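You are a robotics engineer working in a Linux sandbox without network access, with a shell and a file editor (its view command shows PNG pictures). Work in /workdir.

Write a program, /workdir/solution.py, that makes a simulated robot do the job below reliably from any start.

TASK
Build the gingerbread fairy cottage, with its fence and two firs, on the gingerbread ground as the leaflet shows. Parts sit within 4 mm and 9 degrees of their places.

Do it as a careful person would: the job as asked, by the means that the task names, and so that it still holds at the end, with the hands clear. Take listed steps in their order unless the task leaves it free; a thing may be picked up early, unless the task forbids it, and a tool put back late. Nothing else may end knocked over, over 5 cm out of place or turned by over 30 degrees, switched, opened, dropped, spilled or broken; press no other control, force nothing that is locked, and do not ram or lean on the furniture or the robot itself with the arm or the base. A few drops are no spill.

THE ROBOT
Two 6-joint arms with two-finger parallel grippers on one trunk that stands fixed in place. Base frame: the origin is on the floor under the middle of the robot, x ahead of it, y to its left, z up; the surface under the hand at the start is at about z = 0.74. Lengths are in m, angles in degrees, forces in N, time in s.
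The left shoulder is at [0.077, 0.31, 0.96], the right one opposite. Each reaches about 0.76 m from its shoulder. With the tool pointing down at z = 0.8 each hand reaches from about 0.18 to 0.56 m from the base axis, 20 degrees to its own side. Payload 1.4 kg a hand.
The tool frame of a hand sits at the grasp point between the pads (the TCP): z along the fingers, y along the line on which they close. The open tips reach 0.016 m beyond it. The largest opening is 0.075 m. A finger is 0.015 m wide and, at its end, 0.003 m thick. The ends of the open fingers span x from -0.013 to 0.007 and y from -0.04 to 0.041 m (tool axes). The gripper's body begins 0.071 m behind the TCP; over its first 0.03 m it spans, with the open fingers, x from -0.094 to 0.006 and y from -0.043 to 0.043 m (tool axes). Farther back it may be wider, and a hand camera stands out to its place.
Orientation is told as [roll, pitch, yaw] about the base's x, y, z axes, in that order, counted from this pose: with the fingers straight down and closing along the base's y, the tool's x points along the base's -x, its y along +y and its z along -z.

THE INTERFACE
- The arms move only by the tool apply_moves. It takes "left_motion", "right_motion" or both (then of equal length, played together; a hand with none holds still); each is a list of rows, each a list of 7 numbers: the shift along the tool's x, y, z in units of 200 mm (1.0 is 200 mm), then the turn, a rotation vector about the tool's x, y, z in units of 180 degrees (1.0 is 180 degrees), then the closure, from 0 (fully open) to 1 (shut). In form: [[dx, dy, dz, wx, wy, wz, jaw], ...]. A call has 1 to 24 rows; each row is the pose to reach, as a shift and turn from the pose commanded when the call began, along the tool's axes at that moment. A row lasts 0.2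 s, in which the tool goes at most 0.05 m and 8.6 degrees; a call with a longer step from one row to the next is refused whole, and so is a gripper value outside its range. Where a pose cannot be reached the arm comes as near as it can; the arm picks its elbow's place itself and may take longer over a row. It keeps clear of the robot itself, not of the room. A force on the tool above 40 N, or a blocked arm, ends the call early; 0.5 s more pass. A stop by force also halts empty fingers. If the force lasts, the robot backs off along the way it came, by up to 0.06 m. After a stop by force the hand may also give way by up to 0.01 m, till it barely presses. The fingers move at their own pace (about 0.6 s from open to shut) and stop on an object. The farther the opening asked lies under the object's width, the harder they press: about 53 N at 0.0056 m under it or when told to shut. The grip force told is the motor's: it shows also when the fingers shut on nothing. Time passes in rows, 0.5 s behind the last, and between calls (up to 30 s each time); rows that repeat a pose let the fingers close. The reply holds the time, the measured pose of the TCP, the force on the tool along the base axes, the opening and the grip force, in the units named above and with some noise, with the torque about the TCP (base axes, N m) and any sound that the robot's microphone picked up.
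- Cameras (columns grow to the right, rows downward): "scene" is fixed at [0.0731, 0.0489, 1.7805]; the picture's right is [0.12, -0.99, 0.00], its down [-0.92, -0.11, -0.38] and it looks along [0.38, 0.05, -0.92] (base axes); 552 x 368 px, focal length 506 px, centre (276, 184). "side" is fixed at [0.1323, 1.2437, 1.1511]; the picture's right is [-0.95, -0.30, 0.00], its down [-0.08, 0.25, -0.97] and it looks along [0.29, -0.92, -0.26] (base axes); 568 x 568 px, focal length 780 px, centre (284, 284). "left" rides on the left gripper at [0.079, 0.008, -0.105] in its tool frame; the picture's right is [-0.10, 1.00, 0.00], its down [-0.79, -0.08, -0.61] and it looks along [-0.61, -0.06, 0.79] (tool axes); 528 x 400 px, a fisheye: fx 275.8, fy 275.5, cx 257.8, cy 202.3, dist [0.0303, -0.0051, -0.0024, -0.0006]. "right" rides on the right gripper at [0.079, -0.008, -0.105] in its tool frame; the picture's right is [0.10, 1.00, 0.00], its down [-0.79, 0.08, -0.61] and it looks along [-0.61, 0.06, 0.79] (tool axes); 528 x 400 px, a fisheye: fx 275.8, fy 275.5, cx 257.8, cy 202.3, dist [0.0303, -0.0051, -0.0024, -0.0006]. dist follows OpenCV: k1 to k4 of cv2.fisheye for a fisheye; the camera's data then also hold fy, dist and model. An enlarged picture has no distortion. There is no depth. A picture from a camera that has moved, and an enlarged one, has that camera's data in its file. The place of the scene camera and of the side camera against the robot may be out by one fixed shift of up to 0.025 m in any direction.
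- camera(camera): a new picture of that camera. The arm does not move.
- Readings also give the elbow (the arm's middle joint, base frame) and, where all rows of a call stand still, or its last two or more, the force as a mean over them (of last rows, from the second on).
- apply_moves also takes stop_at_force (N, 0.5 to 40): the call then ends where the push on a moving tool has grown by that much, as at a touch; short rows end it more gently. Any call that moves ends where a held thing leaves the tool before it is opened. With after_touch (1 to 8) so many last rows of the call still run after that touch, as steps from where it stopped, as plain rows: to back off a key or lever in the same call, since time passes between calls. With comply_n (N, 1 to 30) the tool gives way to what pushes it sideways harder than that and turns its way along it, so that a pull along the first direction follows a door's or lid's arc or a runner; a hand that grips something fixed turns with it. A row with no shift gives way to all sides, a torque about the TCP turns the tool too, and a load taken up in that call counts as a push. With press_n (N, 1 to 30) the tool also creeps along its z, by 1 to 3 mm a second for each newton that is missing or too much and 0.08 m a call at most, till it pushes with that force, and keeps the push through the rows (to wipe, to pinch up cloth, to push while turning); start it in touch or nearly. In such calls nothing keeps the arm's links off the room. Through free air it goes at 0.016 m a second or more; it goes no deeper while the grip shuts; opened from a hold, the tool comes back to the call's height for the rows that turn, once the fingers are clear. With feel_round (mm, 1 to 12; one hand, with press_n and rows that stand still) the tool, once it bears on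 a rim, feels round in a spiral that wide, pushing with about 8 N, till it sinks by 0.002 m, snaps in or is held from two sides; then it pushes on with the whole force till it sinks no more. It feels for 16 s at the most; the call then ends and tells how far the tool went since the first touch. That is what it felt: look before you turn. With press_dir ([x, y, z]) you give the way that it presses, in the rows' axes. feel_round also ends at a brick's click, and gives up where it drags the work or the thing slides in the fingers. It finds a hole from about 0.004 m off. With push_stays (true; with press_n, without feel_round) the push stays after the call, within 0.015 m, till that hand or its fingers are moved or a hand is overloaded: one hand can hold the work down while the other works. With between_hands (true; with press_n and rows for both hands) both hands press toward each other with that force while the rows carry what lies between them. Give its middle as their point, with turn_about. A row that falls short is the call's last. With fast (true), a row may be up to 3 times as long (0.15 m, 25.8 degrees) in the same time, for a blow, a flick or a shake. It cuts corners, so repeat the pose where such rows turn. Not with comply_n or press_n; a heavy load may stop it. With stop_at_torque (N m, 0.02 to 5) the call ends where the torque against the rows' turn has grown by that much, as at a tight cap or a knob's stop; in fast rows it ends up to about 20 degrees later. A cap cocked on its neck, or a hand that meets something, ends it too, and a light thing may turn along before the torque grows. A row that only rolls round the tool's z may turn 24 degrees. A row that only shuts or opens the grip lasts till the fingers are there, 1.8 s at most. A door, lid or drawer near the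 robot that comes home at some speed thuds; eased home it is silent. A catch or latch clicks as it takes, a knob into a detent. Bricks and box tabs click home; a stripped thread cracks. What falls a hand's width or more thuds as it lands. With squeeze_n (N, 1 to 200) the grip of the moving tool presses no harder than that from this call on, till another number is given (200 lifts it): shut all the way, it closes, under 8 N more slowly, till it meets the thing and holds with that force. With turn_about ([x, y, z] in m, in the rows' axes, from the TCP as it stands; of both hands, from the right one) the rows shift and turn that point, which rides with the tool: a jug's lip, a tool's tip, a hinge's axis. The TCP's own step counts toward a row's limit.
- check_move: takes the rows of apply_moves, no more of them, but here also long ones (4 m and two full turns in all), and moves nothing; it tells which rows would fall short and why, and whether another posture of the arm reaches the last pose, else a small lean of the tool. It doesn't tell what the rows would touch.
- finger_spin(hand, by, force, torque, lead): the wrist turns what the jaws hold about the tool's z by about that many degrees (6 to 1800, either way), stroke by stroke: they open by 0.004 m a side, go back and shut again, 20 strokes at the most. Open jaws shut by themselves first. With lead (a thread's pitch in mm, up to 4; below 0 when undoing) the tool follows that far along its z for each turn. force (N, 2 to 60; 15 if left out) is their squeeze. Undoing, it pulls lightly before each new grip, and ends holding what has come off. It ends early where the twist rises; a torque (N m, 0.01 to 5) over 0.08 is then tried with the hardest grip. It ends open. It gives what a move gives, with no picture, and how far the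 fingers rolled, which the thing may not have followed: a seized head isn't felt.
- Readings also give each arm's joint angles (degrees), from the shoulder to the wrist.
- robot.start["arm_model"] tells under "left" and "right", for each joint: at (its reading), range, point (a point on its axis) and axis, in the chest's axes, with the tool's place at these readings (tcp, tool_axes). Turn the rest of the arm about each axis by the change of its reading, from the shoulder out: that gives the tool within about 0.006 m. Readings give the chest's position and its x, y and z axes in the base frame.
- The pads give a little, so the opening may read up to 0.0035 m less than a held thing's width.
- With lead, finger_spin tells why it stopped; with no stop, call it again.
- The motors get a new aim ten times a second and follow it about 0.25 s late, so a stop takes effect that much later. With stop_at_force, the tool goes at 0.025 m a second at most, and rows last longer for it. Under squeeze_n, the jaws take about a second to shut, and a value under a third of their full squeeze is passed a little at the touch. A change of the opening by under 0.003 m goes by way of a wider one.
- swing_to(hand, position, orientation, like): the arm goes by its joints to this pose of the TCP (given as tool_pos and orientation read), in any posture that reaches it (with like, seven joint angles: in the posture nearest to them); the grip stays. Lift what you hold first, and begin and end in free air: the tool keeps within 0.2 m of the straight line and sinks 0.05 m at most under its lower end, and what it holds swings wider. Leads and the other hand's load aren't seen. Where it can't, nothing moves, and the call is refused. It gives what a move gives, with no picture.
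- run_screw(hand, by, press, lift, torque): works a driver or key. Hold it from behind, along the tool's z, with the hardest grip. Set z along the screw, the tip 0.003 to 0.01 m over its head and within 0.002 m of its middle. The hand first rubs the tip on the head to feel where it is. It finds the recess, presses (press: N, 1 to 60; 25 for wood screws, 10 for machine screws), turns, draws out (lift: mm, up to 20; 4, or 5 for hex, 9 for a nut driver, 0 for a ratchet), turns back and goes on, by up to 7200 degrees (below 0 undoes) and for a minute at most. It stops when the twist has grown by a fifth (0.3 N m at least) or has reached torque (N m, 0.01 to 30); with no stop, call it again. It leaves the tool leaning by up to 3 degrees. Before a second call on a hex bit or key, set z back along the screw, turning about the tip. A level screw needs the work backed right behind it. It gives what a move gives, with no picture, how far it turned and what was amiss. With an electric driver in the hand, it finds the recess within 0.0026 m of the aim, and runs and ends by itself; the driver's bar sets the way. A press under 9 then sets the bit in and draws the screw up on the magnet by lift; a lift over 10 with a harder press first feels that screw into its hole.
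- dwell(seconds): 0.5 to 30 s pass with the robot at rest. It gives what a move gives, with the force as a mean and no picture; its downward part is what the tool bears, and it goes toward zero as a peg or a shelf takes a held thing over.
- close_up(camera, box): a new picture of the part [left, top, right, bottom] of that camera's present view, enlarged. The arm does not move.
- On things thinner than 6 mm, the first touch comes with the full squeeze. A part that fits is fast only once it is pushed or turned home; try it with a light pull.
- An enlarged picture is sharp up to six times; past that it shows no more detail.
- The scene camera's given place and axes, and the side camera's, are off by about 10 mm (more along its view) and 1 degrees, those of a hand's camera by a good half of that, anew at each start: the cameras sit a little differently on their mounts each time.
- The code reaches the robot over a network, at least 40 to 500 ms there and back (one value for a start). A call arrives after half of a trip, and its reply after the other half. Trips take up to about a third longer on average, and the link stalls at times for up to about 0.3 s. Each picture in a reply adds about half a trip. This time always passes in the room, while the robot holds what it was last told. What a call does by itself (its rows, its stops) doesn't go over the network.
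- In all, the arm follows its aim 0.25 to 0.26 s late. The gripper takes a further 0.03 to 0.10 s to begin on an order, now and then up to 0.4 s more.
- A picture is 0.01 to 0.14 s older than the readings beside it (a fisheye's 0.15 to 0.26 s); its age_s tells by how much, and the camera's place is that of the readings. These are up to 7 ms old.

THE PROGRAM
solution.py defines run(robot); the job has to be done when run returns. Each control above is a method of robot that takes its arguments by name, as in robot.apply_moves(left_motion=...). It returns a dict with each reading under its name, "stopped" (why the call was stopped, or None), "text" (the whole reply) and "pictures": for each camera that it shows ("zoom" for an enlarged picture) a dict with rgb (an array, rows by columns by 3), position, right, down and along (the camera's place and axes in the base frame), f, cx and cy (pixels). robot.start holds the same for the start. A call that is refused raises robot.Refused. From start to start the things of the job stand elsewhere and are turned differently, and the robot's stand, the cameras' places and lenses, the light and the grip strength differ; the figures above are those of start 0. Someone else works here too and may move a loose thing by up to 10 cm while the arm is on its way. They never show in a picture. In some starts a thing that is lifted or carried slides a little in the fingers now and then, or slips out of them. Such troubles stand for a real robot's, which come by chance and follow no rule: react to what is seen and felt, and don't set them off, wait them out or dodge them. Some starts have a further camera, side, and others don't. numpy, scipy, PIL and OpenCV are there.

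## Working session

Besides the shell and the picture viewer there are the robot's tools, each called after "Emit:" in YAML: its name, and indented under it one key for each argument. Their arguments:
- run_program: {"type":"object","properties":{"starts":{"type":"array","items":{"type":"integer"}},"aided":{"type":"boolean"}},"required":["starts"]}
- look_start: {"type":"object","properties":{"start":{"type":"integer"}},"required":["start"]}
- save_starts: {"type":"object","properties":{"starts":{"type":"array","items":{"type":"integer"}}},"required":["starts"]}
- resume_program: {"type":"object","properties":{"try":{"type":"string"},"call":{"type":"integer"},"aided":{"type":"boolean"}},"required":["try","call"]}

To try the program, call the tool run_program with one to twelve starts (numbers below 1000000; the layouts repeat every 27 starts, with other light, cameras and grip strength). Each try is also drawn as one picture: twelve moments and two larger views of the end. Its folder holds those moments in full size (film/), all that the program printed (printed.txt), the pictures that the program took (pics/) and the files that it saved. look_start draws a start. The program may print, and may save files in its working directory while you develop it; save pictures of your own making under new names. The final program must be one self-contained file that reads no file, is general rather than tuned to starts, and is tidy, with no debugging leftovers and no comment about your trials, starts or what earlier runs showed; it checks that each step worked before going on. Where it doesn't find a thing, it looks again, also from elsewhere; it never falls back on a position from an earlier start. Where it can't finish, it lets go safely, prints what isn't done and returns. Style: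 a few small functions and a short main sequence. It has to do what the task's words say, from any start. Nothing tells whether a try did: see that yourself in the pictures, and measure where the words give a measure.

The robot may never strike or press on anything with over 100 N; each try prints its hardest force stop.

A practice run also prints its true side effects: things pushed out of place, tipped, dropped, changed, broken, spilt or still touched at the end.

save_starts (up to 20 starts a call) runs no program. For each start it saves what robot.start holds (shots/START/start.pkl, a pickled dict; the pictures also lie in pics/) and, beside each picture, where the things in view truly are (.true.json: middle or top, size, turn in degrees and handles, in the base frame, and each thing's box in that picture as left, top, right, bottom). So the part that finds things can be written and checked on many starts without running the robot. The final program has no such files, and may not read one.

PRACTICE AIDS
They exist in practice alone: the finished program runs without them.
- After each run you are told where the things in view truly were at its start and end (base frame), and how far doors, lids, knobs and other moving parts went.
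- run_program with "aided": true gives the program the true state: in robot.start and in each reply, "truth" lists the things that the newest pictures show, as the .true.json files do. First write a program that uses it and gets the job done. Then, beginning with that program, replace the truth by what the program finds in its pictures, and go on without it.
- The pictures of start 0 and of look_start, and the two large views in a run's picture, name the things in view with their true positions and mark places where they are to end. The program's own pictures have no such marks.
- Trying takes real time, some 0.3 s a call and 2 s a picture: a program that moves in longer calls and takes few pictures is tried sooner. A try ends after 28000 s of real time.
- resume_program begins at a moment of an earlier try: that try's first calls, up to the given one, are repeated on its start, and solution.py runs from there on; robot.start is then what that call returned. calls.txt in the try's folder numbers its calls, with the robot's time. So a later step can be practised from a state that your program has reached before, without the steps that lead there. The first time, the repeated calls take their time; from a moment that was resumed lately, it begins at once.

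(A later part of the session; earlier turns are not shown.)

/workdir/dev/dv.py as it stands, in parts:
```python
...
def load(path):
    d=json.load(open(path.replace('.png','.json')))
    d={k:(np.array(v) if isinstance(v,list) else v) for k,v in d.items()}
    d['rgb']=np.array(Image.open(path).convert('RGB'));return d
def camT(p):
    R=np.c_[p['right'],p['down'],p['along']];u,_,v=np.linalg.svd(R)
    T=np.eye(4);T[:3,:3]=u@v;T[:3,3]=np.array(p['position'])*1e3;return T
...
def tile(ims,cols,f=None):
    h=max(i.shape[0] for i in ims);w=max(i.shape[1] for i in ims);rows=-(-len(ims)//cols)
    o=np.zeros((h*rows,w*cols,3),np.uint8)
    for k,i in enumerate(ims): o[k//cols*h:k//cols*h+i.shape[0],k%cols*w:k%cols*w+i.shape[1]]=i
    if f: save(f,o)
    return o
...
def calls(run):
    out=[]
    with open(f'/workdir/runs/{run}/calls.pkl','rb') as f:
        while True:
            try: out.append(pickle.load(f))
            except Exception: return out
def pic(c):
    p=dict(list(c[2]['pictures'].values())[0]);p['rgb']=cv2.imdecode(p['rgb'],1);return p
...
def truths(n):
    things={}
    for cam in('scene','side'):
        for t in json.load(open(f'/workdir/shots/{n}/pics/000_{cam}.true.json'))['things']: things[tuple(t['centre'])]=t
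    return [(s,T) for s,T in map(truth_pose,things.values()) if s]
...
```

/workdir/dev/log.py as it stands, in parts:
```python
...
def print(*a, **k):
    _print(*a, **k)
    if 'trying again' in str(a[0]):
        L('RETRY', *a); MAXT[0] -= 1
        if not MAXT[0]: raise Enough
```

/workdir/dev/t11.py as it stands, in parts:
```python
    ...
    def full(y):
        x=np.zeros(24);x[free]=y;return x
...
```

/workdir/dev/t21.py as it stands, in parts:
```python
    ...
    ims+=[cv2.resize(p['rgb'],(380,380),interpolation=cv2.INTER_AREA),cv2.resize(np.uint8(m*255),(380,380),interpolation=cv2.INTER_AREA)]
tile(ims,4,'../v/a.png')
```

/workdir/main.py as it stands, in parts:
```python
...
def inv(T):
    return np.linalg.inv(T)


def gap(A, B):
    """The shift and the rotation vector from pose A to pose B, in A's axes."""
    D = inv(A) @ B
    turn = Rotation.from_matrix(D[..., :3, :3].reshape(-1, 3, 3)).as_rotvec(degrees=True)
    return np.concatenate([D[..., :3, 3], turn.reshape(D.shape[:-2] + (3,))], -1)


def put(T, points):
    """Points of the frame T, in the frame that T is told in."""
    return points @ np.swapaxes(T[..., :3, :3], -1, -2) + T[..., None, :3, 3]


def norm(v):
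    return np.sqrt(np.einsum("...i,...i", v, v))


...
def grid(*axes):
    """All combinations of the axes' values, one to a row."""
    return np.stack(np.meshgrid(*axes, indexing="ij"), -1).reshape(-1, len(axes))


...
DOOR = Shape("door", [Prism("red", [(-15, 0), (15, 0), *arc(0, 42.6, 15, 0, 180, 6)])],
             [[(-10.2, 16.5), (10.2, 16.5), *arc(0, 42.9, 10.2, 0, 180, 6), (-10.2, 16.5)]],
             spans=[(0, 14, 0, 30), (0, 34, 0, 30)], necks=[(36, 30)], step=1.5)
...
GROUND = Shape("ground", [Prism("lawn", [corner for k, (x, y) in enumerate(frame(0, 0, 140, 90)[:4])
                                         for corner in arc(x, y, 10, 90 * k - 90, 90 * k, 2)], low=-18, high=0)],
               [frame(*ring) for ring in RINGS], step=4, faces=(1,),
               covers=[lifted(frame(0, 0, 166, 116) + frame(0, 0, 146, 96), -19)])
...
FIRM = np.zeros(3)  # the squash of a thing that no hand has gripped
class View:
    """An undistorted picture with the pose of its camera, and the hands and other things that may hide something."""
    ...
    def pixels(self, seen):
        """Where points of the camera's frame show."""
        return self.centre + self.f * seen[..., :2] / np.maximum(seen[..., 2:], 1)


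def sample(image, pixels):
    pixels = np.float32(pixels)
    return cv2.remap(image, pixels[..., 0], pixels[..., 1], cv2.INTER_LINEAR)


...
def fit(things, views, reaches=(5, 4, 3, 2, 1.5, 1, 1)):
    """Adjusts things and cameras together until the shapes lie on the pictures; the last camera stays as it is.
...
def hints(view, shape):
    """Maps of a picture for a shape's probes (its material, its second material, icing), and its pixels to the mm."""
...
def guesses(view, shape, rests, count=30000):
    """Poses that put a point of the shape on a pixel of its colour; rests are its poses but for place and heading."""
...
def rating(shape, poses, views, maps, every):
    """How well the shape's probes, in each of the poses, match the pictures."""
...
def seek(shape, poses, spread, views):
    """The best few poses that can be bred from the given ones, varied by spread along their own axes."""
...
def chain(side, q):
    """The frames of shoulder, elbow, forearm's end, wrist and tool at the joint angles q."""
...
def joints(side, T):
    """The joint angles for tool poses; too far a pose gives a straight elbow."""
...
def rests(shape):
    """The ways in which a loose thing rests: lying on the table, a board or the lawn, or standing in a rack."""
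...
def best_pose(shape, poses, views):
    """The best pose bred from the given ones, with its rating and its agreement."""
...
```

```bash
cd /workdir; cat src/70_grips.py src/80_work.py; cat dev/log.py dev/rec.py dev/dv.py
```

```text
# ---------------------------------------------------------------- choosing grips

HOVER = 13  # how far a part waits over the first thing that it will meet


class Grip:
    """A pose of the tool on a shape, with the width held there and how awkward it is.

    Before it grips and after it lets go, the hand has the given opening and stands back along its fingers.
    """

    def __init__(self, shape, T, width, cost=0.0):
        self.T, self.width, self.cost = T, width, cost
        self.opening = min(round(width) + 12, WIDEST)
        x, y, z = put(inv(T), shape.cloud).T
        self.back = 26 - z[(np.abs(x) < 12) & (np.abs(y) < self.opening / 2 + 5)].min(initial=-6)
        self.away = T @ shift(z=-self.back)


def face_grips(shape):
    """Fingers on both faces of a plate, the best few for each direction."""
    body, found = shape.prisms[0], []
    x, y = (grid(np.arange(-72, 73, 4), np.arange(-66, 67, 3)) + shape.middle[:2]).T
    for angle in range(-180, 180, 30) if shape is ROOF else range(-120, 121, 15):
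        poses = pose(np.c_[x, y, 0 * x]) @ spin(Z, angle) @ spin(X, 90) @ shift(z=-8)
        cover = (body.rim(put(poses, grid((-6, -3, 0, 3, 6), (0,), (1, 5, 9, 13)))) < -0.5).mean(1)
        poses, cover = poses[cover > 0.6], cover[cover > 0.6]
        behind_tips = np.arange(0, 120, 2)
        depth = ((body.rim(put(poses, grid((0,), (0,), 16 - behind_tips))) < 0) * behind_tips).max(1)
        aside = np.abs(put(inv(poses), shape.middle[None])[:, 0, 0])
        cost = (1 if shape is ROOF else (angle / 50) ** 2) + aside / 25 + 4 * (1 - cover) + np.abs(depth - 22) / 12
        for flipped in poses, poses @ spin(Z, 180):
            chosen = []
            for k in np.argsort(cost):
                fresh = len(chosen) < 3 and depth[k] < 45 and all(norm((poses[k] - poses[j])[:3, 3]) > 15 for j in chosen)
                if fresh and hand(7).distance(put(inv(flipped[k]), shape.cloud)).min() > -0.1:
                    chosen.append(k)
            found += [Grip(shape, flipped[k], 7, cost[k]) for k in chosen]
    return found


def crosswise_grips(shape, centre, width, depth, leans, cost, corner=5):
    """Fingers that close along y of the centre, come down its z and reach depth beyond it with their lower corner."""
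    poses = {lean: spin(Y, lean) @ DOWN @ shift(z=depth - 16 - corner * abs(np.tan(np.radians(lean)))) for lean in leans}
    return [Grip(shape, centre @ spin(Z, flip) @ T, width, cost + (lean / 35) ** 2) for lean, T in poses.items() for flip in (0, 180)]


@functools.cache
def grips(shape):
    """All ways to hold a shape."""
    if shape is ROLL:
        return [grip for along in (-40, -20, 0, 20, 40) for round_about in (-15, 0, 15) for grip in crosswise_grips(
            shape, shift(z=along) @ spin(Z, round_about) @ spin(X, -90) @ spin(Z, 90), 13, 4, range(-30, 31, 15),
            abs(along) / 25 + abs(round_about) / 10)]
    found = face_grips(shape)
    if shape is ROOF:
        return found + [grip for heading in range(0, 180, 15) for grip in crosswise_grips(
            shape, shift(z=11) @ spin(Z, heading), 18, 5.5, (-35, -24, -12, 0, 12, 24, 35), abs(np.sin(np.radians(heading))))]
    for x, y, heading, width in shape.spans:
        for face in 0, 180:
            found += crosswise_grips(shape, shift(x, y) @ spin(X, face) @ spin(Z, heading + 90), width, 2.5, range(-30, 31, 15), 4)
    for y, width in shape.necks:
        found += crosswise_grips(shape, shift(y=y) @ spin(X, -90) @ spin(Z, 90), width, 6, range(-45, 46, 9), 3, corner=0)
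    return found


class Hold:
    """An arm with a grip, and what follows: a place to put the part in, or the hold that takes it over."""

    def __init__(self, arm, grip, cost, then=None):
        self.arm, self.grip, self.cost, self.then = arm, grip, cost, then


def strain(q):
    """How awkward joint angles are; a posture that will not do counts a hundred."""
    slack = np.minimum(ease(q), 80 - np.abs(q[..., 4] - 90))
    return np.where(slack > 3, 8 / np.maximum(slack, 3), 100)


def holds(room, part, T, rise, ways):
    """The holds that can take or leave a part at the pose T, and raise it by rise."""
    tool, away, found = T @ [grip.T for grip in ways], T @ [grip.away for grip in ways], []
    obstacles, points = room.things(but=[part]), put(T, part.shape.cloud)
    lowest = points[:, 2].min() + (15 if np.ptp(points[:, 2]) > 45 and part.shape is not ROOF else 0)
    for arm in room.arms:
        q = arm.solve(np.stack([tool, away, shift(z=rise / 2) @ tool, shift(z=rise) @ tool], 1))
        effort = strain(q).max(1)
        for k in np.nonzero(effort < 100)[0]:
            fingers = hand(ways[k].opening)
            if put(tool[k], fingers.tips)[:, 2].min() > lowest - 2:
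                space = room.clearance(arm, q[k], obstacles, fingers).min()
                if space > 2:
                    found.append(Hold(arm, ways[k], effort[k] + 10 / space, T))
    return found


def takeover(grip, goal):
    """What it costs to hand a part over from a grip to the goal's, or None where the hands would touch."""
    between = inv(grip.T) @ goal.grip.T
    space = hand(grip.opening).distance(put(between, hand(goal.grip.opening).cloud)).min()
    return 4 + between[2, 2] + 12 / space if space > 5 else None


def plan(room, part, places, entry, whim):
    """The first of the holds that bring a part to one of the places, or None. whim adds chance to the choice."""
    holder, ways = room.holder(part), grips(part.shape)
    if holder:
        ways = ways + [holder.grip]
        starts = {(holder, ways[-1]): 0}
    else:
        starts = {(hold.arm, hold.grip): hold.cost for hold in holds(room, part, part.T, 35, ways)}
    goals = [hold for place in places for hold in holds(room, part, place, entry + HOVER, ways)]
    for _ in range(3):
        for goal in goals:
            goal.cost += goal.grip.cost + whim * RANDOM.random()
        ready = [goal for goal in goals if (goal.arm, goal.grip) in starts]
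        if ready:
            return min(ready, key=lambda goal: goal.cost + starts[goal.arm, goal.grip])
        takers, goals = sorted(goals, key=lambda goal: goal.cost), []
        for arm in room.arms:
            choice = [goal for goal in takers if goal.arm is not arm and goal.grip in grips(part.shape)][:20]
            for grip in ways:
                options = [(cost + goal.cost, k) for k, goal in enumerate(choice) if (cost := takeover(grip, goal))]
                if options:
                    goals.append(Hold(arm, grip, min(options)[0], choice[min(options)[1]]))
    return None


# ---------------------------------------------------------------- handling the parts

def let_go(arm, grip):
    """Opens the fingers and draws them back."""
    arm.load = None
    arm.jaws(grip.opening)
    arm.slide(arm.tool(arm.aim) @ shift(z=-grip.back - 3), pace=0.25, rest=1)


def grasp(room, hold, part, views):
    """Brings the hand to the part, looks at it once more and grips it."""
    arm, grip, expected = hold.arm, hold.grip, part.T
    arm.opening = grip.opening
    room.travel(arm, arm.solve(part.T @ grip.away), rest=1)
    if not measure(room, [part], views + [snap(room, arm, part.centre, part.shape.radius + 15)]):
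        raise Trouble(f"the {part.shape.name} is no longer where it was")
    goal, trim = part.T @ grip.T, np.zeros(6)
    if norm(gap(expected @ grip.T, goal) * (1, 1, 1, 1.5, 1.5, 1.5)) > 18:
        raise Trouble(f"the {part.shape.name} has moved")
    try:
        arm.slide(part.T @ grip.away)
        arm.slide(goal @ shift(z=-12), pace=0.25)
        for _ in range(3):
            passed, miss = arm.stroke(goal @ shift(z=-10), goal, 1.5, trim)
            if passed > -1.5 and norm(gap(goal, arm.T)[:2]) < 2:
                break
            trim += 0.8 * miss
        if passed < -3.5:
            raise Trouble(f"something is in the way of the fingers at the {part.shape.name}")
        held = grip.T @ nudge(gap(goal, arm.T) * (1, 0, 1, 0, 1, 0))
        arm.clasp(grip.width)
        part.squash = np.maximum(part.squash, np.eye(3)[np.abs(held[:3, 1]).argmax()] * max(1.2 / grip.width, 0.04))
        if arm.squeeze < 2 or not grip.width * 0.9 - 4 < arm.width < grip.width + 3:
            raise Trouble(f"the fingers missed the {part.shape.name}")
    except Trouble:
        let_go(arm, grip)
        raise
    return held


def pick(room, hold, part, views):
    arm = hold.arm
    room.park(room.other(arm))
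    arm.grasp = grasp(room, hold, part, views)
    arm.load, part.place = part, None
    arm.slide(shift(z=35) @ arm.tool(arm.aim), pace=0.25)


def meeting(room, giver, hold):
    """A posture of the giver in which the other arm can take the part over with its hold."""
    part, taker = giver.load, hold.arm
    turns = Rotation.random(30000, RANDOM.integers(1000)).as_rotvec(degrees=True)
    poses = pose(RANDOM.uniform((260, -120, 880), (500, 160, 1020), (30000, 3)), turns) @ pose(-part.shape.middle)
    q = np.array([[arm.solve(poses @ grip.T), arm.solve(poses @ grip.away)] for arm, grip in ((giver, giver.grip), (taker, hold.grip))])
    cost = strain(q).max(1).sum(0) + rows_between(giver.q, q[0, 0]) / 20 + rows_between(taker.q, q[1, 0]) / 40
    obstacles = room.things(but=[part])
    for k in np.argsort(cost)[:40]:
        between = norm(giver.balls(q[0, 0, k])[:, None] - taker.balls(q[1, 0, k])).min()
        space = min(room.clearance(giver, q[0, :, k], obstacles).min(), room.clearance(taker, q[1, :, k], obstacles).min())
        if cost[k] < 100 and between > 120 and space > 25:
            return q[0, 0, k]
    raise Trouble("the hands find no place to meet")


def hand_over(room, giver, hold):
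    part, taker = giver.load, hold.arm
    room.park(taker)
    room.travel(giver, meeting(room, giver, hold), rest=1)
    views = [snap(room, giver, part.centre, part.shape.radius + 15)]
    vantage(room, taker, [part], part.centre, part.shape.radius + 20, [views[0].T[:3, 3]])
    views.append(snap(room, taker, part.centre, part.shape.radius + 20))
    if not measure(room, [part], views):
        raise Trouble(f"the {part.shape.name} cannot be made out in the hand")
    taker.grasp = grasp(room, hold, part, views)
    taker.load = part
    let_go(giver, giver.grip)


def watch(room, arm, part, target):
    """Measures a part and the ground with both cameras."""
    views = [snap(room, each, target, part.shape.radius + 45) for each in (room.other(arm), arm)]
    return measure(room, [part, room.ground], views)


def start_in(arm, part, place, entry, trim):
    """Dabs the part lightly at the mouth of its place, a tab with one corner first, until it goes in. Tells if it did."""
    foot = part.shape.prisms[0].loops[0]
    corner = shift(foot[foot[:, 1] == 0, 0].max(initial=0))
    mouth = shift(z=entry) @ place @ (corner @ spin(Z, -2) @ inv(corner) if place[2, 3] < LAWN - 6 else np.eye(4))
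    arm.slide(shift(z=10) @ mouth @ arm.grasp)
    for aside in 0, 0, 1, -1:
        aim = mouth @ shift(z=aside) @ arm.grasp
        passed, miss = arm.stroke(shift(z=9) @ aim, aim, 5, trim)
        trim += 0.6 * miss
        if passed > 2:
            return True
    return False


def push_home(arm, part, place, entry, trim):
    """Lowers the part in stages, with a little circling that grows where it sticks. Tells if it got down."""
    height, sway = entry - 5, 1.5
    while sway < 8:
        heights = np.linspace(height, max(height - 14, -4), 9)[1:]
        turn = np.arange(8) * np.pi / 2.5
        circling = np.c_[np.cos(turn), np.sin(turn)] * sway * np.linspace(1.5, 0, 8)[:, None].clip(0, 1)
        arm.play(arm.solve(pose(np.c_[circling, heights]) @ place @ arm.grasp) + trim)
        over = (part.T - place)[2, 3]
        if heights[-1] == -4 and over < 1.5:
            return True
        height, sway = (height, sway + 2) if over > heights[-1] + 5.4 else (heights[-1], sway)
    return False


def insert(room, arm, part, place, entry):
    """Puts the held part into a place, which is told in the ground's frame, while the other hand watches."""
    def hover():
        return shift(z=entry + HOVER) @ room.ground.T @ place @ arm.grasp

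    observer, trim = room.other(arm), np.zeros(6)
    room.park(observer)
    room.travel(arm, arm.solve(hover()))
    target = put(room.ground.T @ place, part.shape.middle[None])[0] + (0, 0, entry / 2)
    arm.bound = room.ground.T @ place @ [arm.grasp, arm.grip.away]
    vantage(room, observer, [part, room.ground], target, part.shape.radius + 45, [(arm.T @ arm.mount)[:3, 3]])
    arm.bound = arm.bound[:0]
    for _ in range(4):
        if not watch(room, arm, part, target):
            raise Trouble(f"the {part.shape.name} cannot be made out over its place")
        try:
            down = all(step(arm, part, room.ground.T @ place, entry, trim) for step in (start_in, push_home))
            if down and watch(room, arm, part, target) and seated(room, part, place):
                let_go(arm, arm.grip)
                return watch(room, arm, part, target)
        finally:
            if arm.load:
                arm.slide(hover(), pace=0.25, rest=2)
    raise Trouble(f"the {part.shape.name} does not go in")


def twins(shape, place):
    """A place, and the same with the part turned about."""
    return [place, place @ spin(Z if shape is ROOF else Y, 180)]


def seated(room, part, place):
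    """Whether a part sits well within the limits of its place."""
    middle = pose(part.shape.middle)
    off = np.array([gap(room.ground.T @ twin @ middle, part.T @ middle) for twin in twins(part.shape, place)])
    off[:, 5] *= part.shape is not ROLL
    return np.any((norm(off[:, :3]) < 3.2) & (norm(off[:, 3:]) < 6))


def build(room, part, place, entry):
    """Brings a part into its place from wherever it is, and tries again where a step does not work."""
    for attempt in range(8):
        try:
            views = [] if room.holder(part) else locate(room, part)
            if not room.holder(part) and seated(room, part, place):
                break
            hold = plan(room, part, room.ground.T @ twins(part.shape, place), entry, whim=min(attempt, 3))
            if hold is None:
                raise Trouble(f"no hand can bring the {part.shape.name} to its place")
            if not room.holder(part):
                pick(room, hold, part, views)
            while isinstance(hold.then, Hold):
                hand_over(room, hold.arm, hold.then)
                hold = hold.then
            twin = min(twins(part.shape, place), key=lambda twin: norm(gap(room.ground.T @ twin, hold.then)))
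            if insert(room, hold.arm, part, twin, entry) and seated(room, part, place):
                break
        except Trouble as trouble:
            print(f"{trouble}; trying again")
    else:
        raise Trouble(f"the {part.shape.name} could not be put in")
    part.place = place


def assemble(room):
    """Follows the leaflet. Of like parts the nearest goes first, to the farthest of their places."""
    for step in LEAFLET:
        if step[0][0] is step[-1][0]:
            step = sorted(step, key=lambda item: -(room.ground.T @ item[1])[0, 3])
        for shape, place, entry in step:
            loose = [part for part in room.parts if part.shape is shape and part.place is None]
            build(room, min(loose, key=lambda part: part.centre[0]), place, entry)


def run(robot):
    room = Room(robot)
    try:
        for arm in room.arms:
            arm.anchor()
            room.park(arm)
        learn_arms(room)
        survey(room)
        assemble(room)
    except Trouble as trouble:
        print(f"Not finished: {trouble}")
    for arm in room.arms:
        room.park(arm)
import sys
np.set_printoptions(precision=1, suppress=True, linewidth=200)
_log = open('log.txt', 'w'); _ms = open('meas.pkl', 'wb'); SPY = None; ROOM = None
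def L(*a): print(f'{SPY.n:4d} {SPY.t:6.0f} cpu{time.process_time():4.0f}', *a, file=_log, flush=True)
def wrap(owner, name, after):
    old = owner[name] if isinstance(owner, dict) else getattr(owner, name)
    def new(*a, **k):
        try: r = old(*a, **k)
        except Trouble as e: L(name, 'TROUBLE', e); raise
        after(r, *a, **k); return r
    owner.__setitem__(name, new) if isinstance(owner, dict) else setattr(owner, name, new)
G_ = globals()
def state(room):
    return dict(arms=[{k: getattr(a, k) for k in ('offset', 'base', 'mount', 'told_mount', 'aim', 'q', 'opening', 'width', 'grasp', 'lens')} for a in room.arms],
                loads=[room.parts.index(a.load) if a.load else None for a in room.arms], ground=room.ground.T, parts=[(p.T, p.place, p.squash) for p in room.parts], floor=room.floor, leaflet=room.leaflet)
def restore(room, s):
    for a, d, k in zip(room.arms, s['arms'], s['loads']): a.__dict__.update(d); a.load = None if k is None else room.parts[k]
    room.ground.T, room.floor, room.leaflet = s['ground'], s['floor'], s['leaflet']
    for p, e in zip(room.parts, s['parts']): p.T, p.place, p.squash = (*e, FIRM)[:3]
def keep(room, tag): L('STATE', tag); pickle.dump(state(room), open(f'state{SPY.n}.pkl', 'wb'))
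def _snap(v, room, arm, *a): v.call = SPY.n; v.truth = SPY.truth
wrap(G_, 'snap', _snap)
_LASTFIT = [None]
wrap(G_, 'fit', lambda r, *a, **k: _LASTFIT.__setitem__(0, r))
_measure = measure
def measure(room, parts, views, **k):
    before = [p.T for p in parts]; ok = _measure(room, parts, views, **k); ag = _LASTFIT[0][1]
    L('measure', ok, [v.call for v in views], *[f'{p.shape.name} {np.array2string(a, precision=2)} moved {gap(b @ pose(p.shape.middle), p.T @ pose(p.shape.middle))}' for p, b, a in zip(parts, before, ag)])
    pickle.dump(dict(n=SPY.n, ok=ok, names=[p.shape.name for p in parts], before=before, squash=[p.squash for p in parts], after=[p.T for p in parts], views=[(v.call, v.T, v.range, [(getattr(s, 'name', None) or s.opening, T) for s, T in v.blockers]) for v in views]), _ms); _ms.flush()
    return ok
wrap(G_, 'best_pose', lambda r, shape, poses, views: r[1] > 0.8 and r[2] > .25 and L(' pose', shape.name, [v.call for v in views], put(r[0], shape.middle[None])[0], f'{r[1]:.2f} {r[2]:.2f}'))
wrap(G_, 'identify', lambda r, room, wanted, lead, views: L('identify', lead.shape.name, r, 'left', sum(p.T is None for p in wanted)))
def _plan(h, room, part, *a, **k):
    t = ''
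    while isinstance(h, Hold): g = h.grip; t += f' {h.arm.name} w{g.width:.0f} tips {put(g.T, np.array([[0, 0, 16]]))[0]} z {np.array2string(g.T[:3, 2], precision=2)} cost {h.cost:.1f};'; h = h.then
    L('plan', part.shape.name, t)
wrap(G_, 'plan', _plan)
wrap(Arm, 'stroke', lambda r, arm, start, end, beyond, trim: L(f'  stroke passed {r[0]:.1f} sq {arm.width:.1f}/{arm.squeeze:.0f}', 'load' if arm.load else 'tool', gap(end @ inv(arm.grasp), arm.load.T) if arm.load else gap(end, arm.T), 'F', SPY.last[arm.name + '_contact_force']))
wrap(Arm, 'jaws', lambda r, arm, opening, **k: L(f'  jaws {opening:.0f} -> {arm.width:.1f}', SPY.last[arm.name + '_finger_force']))
wrap(G_, 'push_home', lambda r, arm, part, place, *a: L('  push_home', r, gap(place, part.T), 'F', SPY.last[arm.name + '_contact_force']))
def _seated(r, room, part, place):
    m = pose(part.shape.middle); off = min((gap(room.ground.T @ t @ m, part.T @ m) for t in twins(part.shape, place)), key=norm)
    if norm(off[:3]) < 60: L('seated', part.shape.name, r, off)
wrap(G_, 'seated', _seated)
for _n in ('hand_over', 'pick', 'insert', 'locate', 'meeting', 'vantage'): wrap(G_, _n, lambda *a, **k: None)
wrap(G_, 'build', lambda r, room, part, *a: keep(room, 'built ' + part.shape.name))
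wrap(G_, 'survey', lambda r, room: keep(room, 'surveyed'))
wrap(G_, 'learn_arms', lambda r, room: (keep(room, 'learnt'), L([(a.offset, gap(a.told_mount, a.mount)) for a in room.arms])))
_init = Room.__init__
def _roominit(self, robot):
    global ROOM
    _init(self, robot); ROOM = self
Room.__init__ = _roominit
_run = run
def run(robot):
    global SPY
    SPY = Spy(robot)
    try: _run(SPY)
    except Enough: pass
    except Exception: traceback.print_exc(file=sys.stdout)
    L('end'); print(f'end t={SPY.t:.0f} calls={SPY.n} cpu={time.process_time():.0f} built={sum(p.place is not None for p in ROOM.parts)}')
class Enough(Exception): pass
MAXT = [4]; _print = print
def print(*a, **k):
    _print(*a, **k)
    if 'trying again' in str(a[0]):
        L('RETRY', *a); MAXT[0] -= 1
        if not MAXT[0]: raise Enough

# ======== development only
import pickle, time, os, traceback
LOG = []
class Spy:
    def __init__(s, robot):
        s.robot = robot; s.start = robot.start; s.Refused = robot.Refused; s.truth = {}; s.n = 0; s.t = 0; s.wait = 0; s.last = robot.start
        s.f = open('calls.pkl', 'wb'); s.note(robot.start, 'start', {})
    def note(s, r, name, kw):
        d = {k: v for k, v in r.items() if k != 'pictures'}
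        d['pictures'] = {k: {**p, 'rgb': cv2.imencode('.png', np.uint8(p['rgb']))[1]} for k, p in r.get('pictures', {}).items()}
        pickle.dump((name, kw, d), s.f); s.f.flush(); s.t = r.get('t', s.t)
        if 'truth' in r: s.truth = r['truth']
        if 'left_width' in r: s.last = r
    def __getattr__(s, name):
        def call(**kw):
            r = getattr(s.robot, name)(**kw); s.n += 1; s.note(r, name, kw); return r
        return call
def truth_pose(t):
    n = t['name']; c = np.array(t['centre']) * 1e3; yaw = t.get('yaw', 0)
    if 'ground' in n: return GROUND, pose((c[0], c[1], LAWN)) @ spin(Z, yaw)
    if 'roof' in n and 'board' not in n: return ROOF, pose(c - (0, 0, 9)) @ spin(Z, yaw)
    if 'roll' in n: return ROLL, pose(c) @ spin(Z, yaw) @ spin(X, 90)
    for key, shape in (('doorway', DOORWAY_GABLE), ('window', WINDOW_GABLE), ('wall', WALL), ('cottage door', DOOR), ('fence', FENCE), ('forked', FORK), ('pointed', POINT)):
        if key in n: return shape, pose(c) @ spin(Z, yaw) @ spin(X, 90 - t['tilt']) @ pose(-shape.middle)
    return None, None
import sys,json,pickle,time
sys.path.insert(0,'/workdir')
import main as M
from main import *
from PIL import Image
np.set_printoptions(precision=2,suppress=True,linewidth=170)
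def load(path):
    d=json.load(open(path.replace('.png','.json')))
    d={k:(np.array(v) if isinstance(v,list) else v) for k,v in d.items()}
    d['rgb']=np.array(Image.open(path).convert('RGB'));return d
def camT(p):
    R=np.c_[p['right'],p['down'],p['along']];u,_,v=np.linalg.svd(R)
    T=np.eye(4);T[:3,:3]=u@v;T[:3,3]=np.array(p['position'])*1e3;return T
def save(f,im): Image.fromarray(np.uint8(im)).save(f)
def tile(ims,cols,f=None):
    h=max(i.shape[0] for i in ims);w=max(i.shape[1] for i in ims);rows=-(-len(ims)//cols)
    o=np.zeros((h*rows,w*cols,3),np.uint8)
    for k,i in enumerate(ims): o[k//cols*h:k//cols*h+i.shape[0],k%cols*w:k%cols*w+i.shape[1]]=i
    if f: save(f,o)
    return o
def rectify(rgb,view,T,xr,yr,z,s=6,lines=(),gridstep=10,gain=1.4):
    xs=np.arange(xr[0],xr[1],1/s)+.5/s;ys=np.arange(yr[1],yr[0],-1/s)-.5/s
    A,B=np.meshgrid(xs,ys)
    uv=view.pixels(put(inv(view.T)@T,np.stack([A,B,0*A+z],-1))).astype(np.float32)
    im=np.uint8(np.clip(cv2.remap(rgb,uv[...,0],uv[...,1],cv2.INTER_CUBIC)*gain,0,255))
    o=im.copy()
    if gridstep:
      for x in range(int(np.ceil(xr[0]/gridstep))*gridstep,int(xr[1]),gridstep):
        u=int((x-xr[0])*s);cv2.line(o,(u,0),(u,im.shape[0]),(0,255,255),1)
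      for y in range(int(np.ceil(yr[0]/gridstep))*gridstep,int(yr[1]),gridstep):
        v=int((yr[1]-y)*s);cv2.line(o,(0,v),(im.shape[1],v),(0,255,255),1)
      im=cv2.addWeighted(im,.7,o,.3,0)
      for x in range(int(np.ceil(xr[0]/10))*10,int(xr[1]),10): cv2.putText(im,str(x),(int((x-xr[0])*s)+1,10),0,.4,(0,0,255))
      for y in range(int(np.ceil(yr[0]/10))*10,int(yr[1]),10): cv2.putText(im,str(y),(0,int((yr[1]-y)*s)-2),0,.4,(0,0,255))
    for p in lines:
        cv2.circle(im,(int(((p[0]-xr[0])*s-.5)*8),int(((yr[1]-p[1])*s-.5)*8)),10,(0,80,255),-1,cv2.LINE_AA,3)
    return im
def overlay(rgb,view,items,scale=1):
    im=cv2.resize(np.uint8(rgb),None,fx=scale,fy=scale,interpolation=cv2.INTER_CUBIC)
    for shape,T in items:
        for icing,colour,rows in features(shape,T,view.T[:3,3],list(items)+list(view.blockers)):
            for u,v in (view.pixels(put(inv(view.T)@T,rows[:,0]))+.5)*scale-.5:
                if abs(u)<5e3 and abs(v)<5e3: cv2.circle(im,(int(u*8),int(v*8)),8,(255,0,255) if icing else (0,255,255),-1,cv2.LINE_AA,3)
    return im
def calls(run):
    out=[]
    with open(f'/workdir/runs/{run}/calls.pkl','rb') as f:
        while True:
            try: out.append(pickle.load(f))
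            except Exception: return out
def pic(c):
    p=dict(list(c[2]['pictures'].values())[0]);p['rgb']=cv2.imdecode(p['rgb'],1);return p
exec(open('/workdir/dev/rec.py').read().split('def truth_pose')[1].join(['def truth_pose','']))
def truths(n):
    things={}
    for cam in('scene','side'):
        for t in json.load(open(f'/workdir/shots/{n}/pics/000_{cam}.true.json'))['things']: things[tuple(t['centre'])]=t
    return [(s,T) for s,T in map(truth_pose,things.values()) if s]
def room9(n):
    "calibrated room and views of run 009"
    C=calls(f'009_start{n}');LOG,parts=pickle.load(open(f'/workdir/runs/009_start{n}/log.pkl','rb'));cal,G=pickle.load(open(f'/workdir/runs/009_start{n}/cal.pkl','rb'))
    class R: start=pickle.load(open(f'/workdir/shots/{n}/start.pkl','rb'))
    room=Room(R);room.ground.T=G
    calibrate(room,{a:cal[a.name][3] for a in room.arms})
    out=[]
    for e in LOG:
        a=room.arms[e['arm']=='right'];p=pic(C[e['call']]);T=a.tool(e['reading'])
        out.append((e['tag'],p,T@a.mount,[(Hand(e['width']),T)],a))
    return room,out,parts
def toldT(d,h):
    T=pose(np.array(d[h+'_tool_pos'])*1e3);T[:3,:3]=Rotation.from_euler('xyz',d[h+'_orientation'],degrees=True).as_matrix();return T@DOWN
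def moves(run):
    "(call no, side, aims incl. the one before, reading, reply)"
    aim={};out=[]
    for i,(name,kw,d) in enumerate(calls(run)):
        if name=='swing_to': aim[kw['hand']]=pose(np.array(kw['position'])*1e3)@np.block([[Rotation.from_euler('xyz',kw['orientation'],degrees=True).as_matrix(),np.zeros((3,1))],[np.zeros((1,3)),np.ones((1,1))]])@DOWN
        if name=='apply_moves':
            for h,side in(('left',1),('right',-1)):
                if h+'_motion' in kw and h in aim:
                    rows=np.array(kw[h+'_motion'])[:,:6];T=aim[h]@nudge(np.r_[np.zeros((1,6)),rows]*(200,200,200,180,180,180));aim[h]=T[-1]
                    out.append((i,side,joints(side,T),joints(side,toldT(d,h)),d))
    return out
SH={s.name:s for st in LEAFLET for s,_,_ in st};SH['ground']=GROUND
def meas(run):
    out={}
    with open(f'/workdir/runs/{run}/meas.pkl','rb') as f:
        while True:
            try: m=pickle.load(f);out[m['n']]=m
            except Exception: return out
def mviews(C,m):
    out=[]
    for call,T,rng,bl in m['views']:
        p=pic(C[call]);v=View(p,T,T[:3,3]+T[:3,2]*rng,[(SH[s] if isinstance(s,str) else hand(s),U) for s,U in bl]);v.rgb=p['rgb'];out.append(v)
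    return out
def show(run,ns,f='/workdir/v/a.png',size=None,lines=True,cols=4):
    C=calls(run);MS=meas(run);ims=[]
    for n in ns:
        m=MS[n]
        for v in mviews(C,m):
            im=overlay(v.rgb,v,[(SH[s],T) for s,T in zip(m['names'],m['after'])]) if lines else v.rgb
            ims.append(cv2.resize(im,(size,size),interpolation=cv2.INTER_AREA) if size else im)
    return tile(ims,cols,f) if f else ims
import inspect
def fitall(things,views,**k):
    src=inspect.getsource(M.fit).replace('return poses[:count], agree / shown','global STRAIN;STRAIN=extra;return poses, agree / shown');g=dict(vars(M));exec(src,g);r=g['fit'](things,views,**k);fitall.strain=g['STRAIN'];return r
def refit(run,n,C=None,at='after',**k):
    C=C or calls(run);m=meas(run)[n];V=mviews(C,m);S=[SH[s] for s in m['names']]
    P,ag=fitall([(s,T,(6,6,6,4,4,4),q) for s,T,q in zip(S,m[at],m.get('squash',[(0,0,.25),FIRM]))],V,**k)
    return S,P,V,ag
def traced(v,items,k=0,reach=3,scale=3,gain=1.3,crop=True):
    "model points (cyan/magenta) and what trace finds (yellow) for item k"
    shape,T=items[k];g=np.uint8(np.clip(v.rgb*gain,0,255));im=cv2.resize(g,None,fx=scale,fy=scale,interpolation=cv2.INTER_CUBIC);seen=inv(v.T)@T;allp=[]
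    dot=lambda p,c,r=8:cv2.circle(im,tuple(int(x*8) for x in (p+.5)*scale-.5),r,c,-1,cv2.LINE_AA,3)
    for g in M.features(shape,T,v.T[:3,3],list(items)+list(v.blockers)):
        px=v.pixels(put(seen,g[2][:,0]));allp.append(px)
        for p in px.clip(-999,2000): dot(p,(255,0,255) if g[0] else (0,255,255))
        for p in M.trace(v,seen,*g,reach)[0][:,5:7]: dot(p,(255,255,0),7)
    if crop and allp:
        p=np.concatenate(allp);lo=((p.min(0)-12)*scale).clip(0).astype(int);hi=((p.max(0)+12)*scale).astype(int);im=im[lo[1]:hi[1],lo[0]:hi[0]]
    return im
```

```bash
cd /workdir; cat runs/015_start0/log.txt | cut -c1-170 | tail -50; cat dev/mock.py dev/cheat.py dev/resume.py
```

```text
  33    104 cpu  33 STATE learnt
  33    104 cpu  33 [(array([ 1.4,  0.9,  0.1, -1.6,  3.7, -0.5]), array([ 2.3, -3.6, -6.7, -0.3,  0.2,  0.1])), (array([-0.3,  0.7, -0.2,  4.2, -1.2, -0.3]), array([ 2.7
  35    107 cpu  34  pose doorway gable [35] [566.7 378.4 809.7] 1.77 0.66
  37    111 cpu  35  pose doorway gable [35, 37] [564.8 377.8 810.7] 1.70 0.70
  37    111 cpu  36  pose window gable [35, 37] [611.9 360.2 811. ] 1.60 0.69
  37    111 cpu  37 identify doorway gable True left 12
  37    111 cpu  38  pose window gable [35] [614.3 360.7 809.5] 1.11 0.81
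  39    118 cpu  39  pose window gable [35, 39] [611.8 361.8 810.8] 1.40 0.82
  39    118 cpu  40 identify window gable True left 11
  39    118 cpu  41  pose wall [35] [467.9 415.4 774.8] 1.72 0.77
  41    123 cpu  42  pose wall [35, 41] [513.5 400.9 775.6] 1.55 0.78
  41    123 cpu  42 identify wall True left 10
  41    123 cpu  43  pose wall [35] [467.4 415.7 776.2] 1.72 0.75
  43    128 cpu  44  pose wall [35, 43] [466.8 416.4 774.8] 1.77 0.79
  43    128 cpu  45 identify wall True left 9
  45    134 cpu  48  pose roof [45] [325.5 443.8 759.9] 2.47 0.79
  47    140 cpu  49  pose roof [45, 47] [326.4 443.2 759.6] 2.51 0.79
  47    140 cpu  49 identify roof True left 8
  47    140 cpu  50  pose roof [45] [332.6 294.  758.9] 1.90 0.76
  49    145 cpu  51  pose roof [45, 49] [329.2 292.8 759.5] 1.99 0.79
  49    145 cpu  51 identify roof True left 7
  53    156 cpu  54  pose fence [53] [ 443.1 -250.1  770.3] 1.59 0.73
  55    160 cpu  55  pose fence [53, 55] [ 442.7 -250.5  771.3] 1.74 0.76
  55    160 cpu  55 identify fence True left 6
  55    160 cpu  56  pose ridge roll [53] [ 325.8 -180.2  737.9] 0.89 0.37
  57    164 cpu  56  pose ridge roll [53, 57] [ 299.8 -176.3  753.2] 1.29 0.71
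  57    164 cpu  56 identify ridge roll True left 5
  57    164 cpu  57  pose forked fir half [53] [ 492.7 -270.5  785.9] 1.24 0.62
  59    168 cpu  58  pose forked fir half [53, 59] [ 491.8 -269.5  783.4] 0.99 0.71
  59    168 cpu  59  pose pointed fir half [53, 59] [ 491.8 -269.5  796.7] 1.00 0.65
  59    168 cpu  59 identify forked fir half True left 4
  59    168 cpu  60  pose pointed fir half [53] [ 543.5 -274.3  788.5] 1.20 0.64
  61    174 cpu  61  pose forked fir half [53, 61] [ 540.7 -280.4  796.7] 0.91 0.42
  61    174 cpu  61  pose pointed fir half [53, 61] [ 541.  -277.1  792.2] 0.94 0.69
  61    174 cpu  61 identify pointed fir half True left 3
  61    174 cpu  61  pose pointed fir half [53] [ 506.3 -160.2  792.3] 0.98 0.38
  63    178 cpu  63 identify pointed fir half False left 3
  65    184 cpu  65  pose forked fir half [65] [ 501.1 -167.2  785.8] 1.30 0.59
  67    188 cpu  65  pose forked fir half [65, 67] [ 500.4 -167.   785.4] 1.08 0.65
  67    188 cpu  66  pose pointed fir half [65, 67] [ 551.  -172.1  788.1] 1.02 0.61
  67    188 cpu  66 identify forked fir half True left 2
  67    188 cpu  66  pose pointed fir half [65] [ 551.5 -171.3  788.2] 0.97 0.56
  69    192 cpu  68  pose pointed fir half [65, 69] [ 551.8 -171.5  787. ] 0.98 0.62
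  69    192 cpu  68 identify pointed fir half True left 1
  75    204 cpu  70  pose door [75] [ 478.  -430.4  775.9] 1.45 0.27
  83    221 cpu  72  pose door [83] [ 495.5 -483.5  741.5] 1.03 0.46
  83    221 cpu  72 vantage TROUBLE the left camera finds no place to look from
  83    221 cpu  72 survey TROUBLE the left camera finds no place to look from
  85    230 cpu  72 end
"runs main.py's logic on a kinematic world with true poses instead of vision"
from fake import *
import traceback
class World(Fake):
    def __init__(s,n,things=None):
        super().__init__(n);s.things=[[a,b] for a,b in (things or truths(n))];s.held={};s.bumps={};s.pics=0;s.slip=None
    def apply_moves(s,**kw):
        h='left' if 'left_motion' in kw else 'right';T0=s.T[h];w0=s.w[h];rows=np.array(kw[h+'_motion']);jaw=rows[-1,6]
        super().apply_moves(**kw);T=T0@nudge(rows[:,:6]*(200,200,200,180,180,180))
        assert ease(joints(1 if h=='left' else -1,T)).min()>-1.5,'limit'
        if h in s.held and 75*(1-jaw)>s.held[h][2]+1:
            th=s.held.pop(h)[0]
            if not s.held: th[1]=shift(z=4)@th[1]
        elif h not in s.held and 75*(1-jaw)<min(5,w0*1e3-.5):
            for th in s.things:
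                if th[0] is GROUND: continue
                x,y,z=put(inv(s.T[h])@th[1],np.r_[th[0].cloud,np.concatenate(th[0].edges)[:,0]]).T;m=(abs(x)<8)&(z<17)&(z>-15)&(abs(y)<w0*500+3)
                if m.sum()>1: s.held[h]=(th,inv(s.T[h])@th[1],np.ptp(y[m])-1.5)
        if h in s.held:
            th,rel,w=s.held[h];th[1]=s.T[h]@rel;s.w[h]=w/1e3
            if s.slip and s.slip(s,th): del s.held[h];s.w[h]=0
        for th in s.things:
            if th[0] is GROUND or h in s.held and th is s.held[h][0]: continue
            d=keeps_off(hand(round(s.w[h]*1e3)),T,lifted(put(th[1],th[0].cloud),0)).min()
            if d<-1.5: s.bumps[h[0]+'>'+th[0].name]=min(round(d,1),s.bumps.get(h[0]+'>'+th[0].name,0))
        r=s.reply();r[h+'_finger_force']=6*(h in s.held);return r
    def close_up(s,camera,box):
        r=super().close_up(camera,box);r['pictures']['zoom']['rgb']=np.zeros((8,8,3),np.uint8);s.pics+=1;return r
def play(n,things=None,verbose=False,slip=None):
    W=World(n,things);W.slip=slip;notes=[]
    def learn(room):
        room.ground.T=[t[1] for t in W.things if t[0] is GROUND][0];room.leaflet=behind(room.ground.T);room.ground.th=[t for t in W.things if t[0] is GROUND][0]
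    def survey(room):
        free=list(W.things)
        for p in room.parts:
            k=[k for k,t in enumerate(free) if t[0] is p.shape][0];p.th=free.pop(k);room.found(p,p.th[1]);p.th[1]=p.T
        room.floor=LAWN+10
    def measure(room,parts,views,enough=0):
        for p in parts:
            if norm(gap(p.T,p.th[1])[:3])>40: return False
        for p in parts: room.found(p,p.th[1])
        return True
    def search(room,wanted,patches):
        for p in wanted: room.found(p,p.th[1])
    M.learn_arms,M.survey,M.measure,M.search=learn,survey,measure,search
    if not hasattr(M,'plan0'): M.plan0=M.plan
    def plan(room,part,*a,**k):
        h=M.plan0(room,part,*a,**k);x=h;t=part.shape.name[:4]+':'
        while isinstance(x,Hold): t+=f'{x.arm.name[0].upper()}{x.grip.width:.0f}';x=x.then
        notes.append(t+(f'({h.cost:.0f})' if h else 'none'));return h
    if not hasattr(M,'seated0'): M.seated0=M.seated
    M.seated=lambda room,part,place:M.seated0(room,part,shift(z=-4*bool(room.holder(part)))@place)
    M.plan=plan;M.print=lambda *a:notes.append('['+' '.join(map(str,a))+']')
    t=time.time()
    try: M.run(W)
    except Exception: traceback.print_exc()
    print(n,f'robot {W.t:.0f}s calls {W.calls} pics {W.pics} cpu {time.time()-t:.0f}s',W.bumps,' '.join(x for k,x in enumerate(notes) if x not in notes[max(0,k-2):k]))
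if __name__=='__main__':
    for n in sys.argv[1:]: play(int(n))
def survey(room):
    things = {}
    for t in SPY.start['truth']: things[tuple(t['centre'])] = t
    for shape, T in map(truth_pose, things.values()):
        part = next((p for p in room.parts if p.shape is shape and p.T is None), None)
        if part: room.found(part, T)
    room.floor = LAWN + 10; keep(room, 'surveyed')
_s = pickle.load(open(f'/workdir/runs/{RESUME[0]}/state{RESUME[1]}.pkl', 'rb'))
_first = pickle.load(open(f'/workdir/runs/{RESUME[0]}/calls.pkl', 'rb'))[2]
_init2 = Room.__init__
def _init3(self, robot):
    robot.n = RESUME[1]
    robot.start = {**_first, **robot.start, 'truth': _first.get('truth'), 'pictures': {n: a['lens'] for n, a in zip(('left', 'right'), _s['arms'])}}
    _init2(self, robot); restore(self, _s)
Room.__init__ = _init3
def learn_arms(room): pass
if _s['parts'][0][0] is not None:
    def survey(room): pass
```

View /workdir/shots/0/pics/000_scene.png

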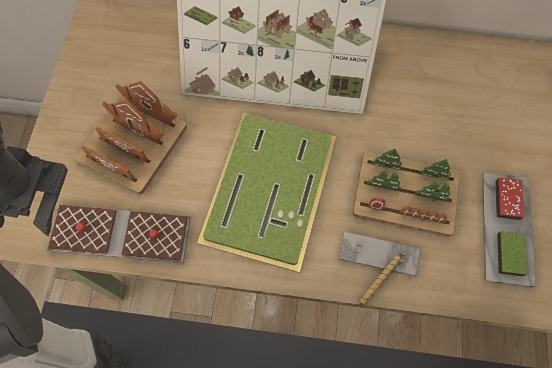

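```bash
cd /workdir/dev; cat > t30.py <<'E'
from dv import *
run='015_start0';C=calls(run);s=pickle.load(open(f'../runs/{run}/state33.pkl','rb'))
door=[T for sh,T in truths(0) if sh is DOOR][0];c=put(door,DOOR.middle[None])[0]
ims=[]
for i,(name,kw,d) in enumerate(C):
    if name=='close_up' and i>50:
        p=pic(C[i]);a=s['arms'][kw['camera']=='right'];side=1 if kw['camera']=='left' else -1
        q=joints(side,camT(p)@inv(a['told_mount']));T=a['base']@chain(side,q+a['offset'])[-1]@a['mount']
        v=View(p,T,c,[]);u=v.pixels(put(inv(T),c[None]))[0];h,w=p['rgb'].shape[:2]
        if 0<u[0]<w and 0<u[1]<h:
            r=int(50*v.f/v.range);im=cv2.getRectSubPix(p['rgb'],(2*r,2*r),tuple(map(float,u)));im=cv2.resize(im,(160,160))
            P=guesses(v,DOOR,rests(DOOR));P=P[norm(put(P,DOOR.middle[None])[:,0]-c)<40] if len(P) else P
            T_,ra,ag=best_pose(DOOR,P,[v]);(T2,),ag2=fit([(DOOR,door,[10]*6,FIRM)],[v])
            print(i,w,h,round(v.f/v.range,2),len(P),round(ra,2),round(ag,2),ag2,rating(DOOR,T2[None],[v],[hints(v,DOOR)[0]],1),v.layers[int(u[1]),int(u[0])])
            cv2.putText(im,str(i),(2,12),0,.5,(255,255,0));ims.append(im)
tile(ims,6,'../v/a.png')
E
python3 t30.py
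```

```text
53 528 528 1.03 1256 0.9 0.63 [[0.7]] [0.14] [0.46 0.31 2.21 4.49]
55 528 528 2.56 27403 1.7 0.78 [[0.31]] [1.2] [0.74 0.28 2.08 4.33]
63 528 528 2.3 28339 0.98 0.42 [[0.4]] [0.26] [0.3  0.28 2.32 4.66]
65 528 528 1.05 25835 0.98 0.18 [[0.65]] [0.51] [0.6  0.3  2.22 4.49]
67 528 528 2.58 28708 1.03 0.76 [[0.57]] [-0.03] [0.62 0.13 2.28 4.7 ]
69 528 528 2.33 29004 0.94 0.33 [[0.65]] [0.12] [0.78 0.18 2.08 4.38]
71 528 528 1.21 27906 0.9 0.0 [[0.57]] [-0.02] [0.67 0.14 2.23 4.62]
83 528 528 0.51 1151 0.78 0.63 [[0.54]] [0.06] [0.32 0.13 2.25 4.66]
```

View /workdir/v/a.png

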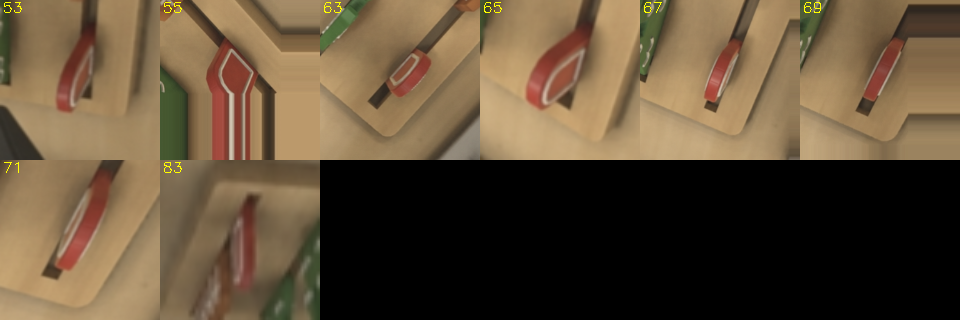

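```bash
cd /workdir/dev; cat > t31.py <<'E'
from dv import *
for n in range(14):
    p=load(f'../shots/{n}/pics/000_scene.png');v=View(p,camT(p),np.array([460,50,762.]),[])
    G=[T for s,T in truths(n) if s is GROUND][0];t=time.time()
    P=guesses(v,GROUND,rests(GROUND));P2,r=seek(GROUND,P,np.full(6,3.),[v]);T,ra,ag=best_pose(GROUND,P,[v])
    print(n,gap(G,T).round(),f'{ra:.2f} {ag:.2f}',r,f'{time.time()-t:.1f}')
E
python3 t31.py
```

```text
0 [ 3. 37. 20.  1. -1.  0.] 1.01 0.64 [1.01 1.01 1.01 1.01] 1.0
1 [-33.   8.  18.   1.  -0.  -1.] 1.03 0.38 [1.03 1.03 1.02 1.  ] 0.9
2 [-14.   4.  11.  -1.   3.  -0.] 1.14 0.31 [1.14 1.14 1.14 1.11 1.11] 0.8
3 [-13.   1.  12.  -0.  -0.  -1.] 1.14 0.47 [1.13 1.13 1.13 1.12 1.11] 0.9
4 [-6. 16. -1. -0. -0.  1.] 1.14 0.59 [1.14 1.13 1.13 1.13 1.13] 0.9
5 [10. -2.  2. -1.  1.  0.] 1.39 0.36 [1.4  1.4  1.4  1.39 1.3 ] 0.9
6 [ -9. -13.  -9.  -1.   0.   0.] 1.09 0.54 [1.08 1.08 1.08 1.07 1.06] 0.7
7 [30. 25.  0. -9. 10. 96.] 0.72 0.03 [0.73 0.73 0.73 0.72 0.72] 0.7
8 [-8. -3.  4. -0.  1.  0.] 1.20 0.55 [1.2  1.2  1.2  1.19 1.19] 0.7
9 [ 16.  20. -18.   0.  -1.   1.] 1.02 0.68 [1.02 1.02 1.01 1.01] 0.9
10 [35. 12. 22. -1. -1. -0.] 1.01 0.37 [1.   1.   1.   0.98 0.98] 1.1
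11 [10.  0.  6. -2. -1. -0.] 1.09 0.57 [1.1  1.09 1.09 1.09 1.08] 1.1
12 [  1. -14.   6.  -1.   1.   0.] 1.26 0.37 [1.27 1.26 1.26 1.25 1.25] 0.6
13 [-27.  12.  12.  -1.   2.   0.] 1.00 0.47 [1.   1.   1.   1.   0.98] 0.8
```

```bash
cd /workdir/dev; cat > t32.py <<'E'
from dv import *
ims=[]
for n in range(14):
    p=load(f'../shots/{n}/pics/000_scene.png');v=View(p,camT(p),np.array([460,50,762.]),[])
    G=[T for s,T in truths(n) if s is GROUND][0]
    u=v.pixels(put(inv(v.T)@G,grid(np.arange(0,60,4.),np.arange(-40,40,4.),(0,))))
    l=sample(v.layers,u[None])[0];print(n,np.median(l,0),np.median(v.layers.reshape(-1,4),0))
    if n==7: ims=[p['rgb'],hints(v,GROUND)[0]*255]
tile(ims,2,'../v/a.png')
E
python3 t32.py
```

```text
0 [-0.07  0.53  2.47  4.7 ] [0.16 0.25 2.44 4.85]
1 [-0.11  0.48  2.53  4.83] [0.08 0.15 2.5  5.01]
2 [-0.04  0.56  2.49  4.7 ] [0.15 0.21 2.45 4.87]
3 [-0.1   0.51  2.46  4.69] [0.07 0.17 2.38 4.78]
4 [-0.14  0.55  2.51  4.74] [0.07 0.23 2.46 4.87]
5 [-0.09  0.53  2.55  4.82] [0.07 0.16 2.5  4.96]
6 [-0.07  0.55  2.48  4.7 ] [0.09 0.19 2.44 4.84]
7 [-0.1   0.51  2.5   4.76] [0.08 0.18 2.44 4.89]
8 [-0.07  0.55  2.45  4.65] [0.11 0.21 2.39 4.76]
9 [-0.05  0.55  2.44  4.63] [0.1  0.17 2.4  4.75]
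10 [-0.09  0.49  2.41  4.64] [0.1  0.16 2.37 4.79]
11 [-0.08  0.55  2.53  4.78] [0.13 0.21 2.48 4.89]
12 [-0.11  0.49  2.55  4.85] [0.06 0.12 2.5  4.99]
13 [-0.08  0.52  2.59  4.89] [0.11 0.21 2.54 5.02]
```

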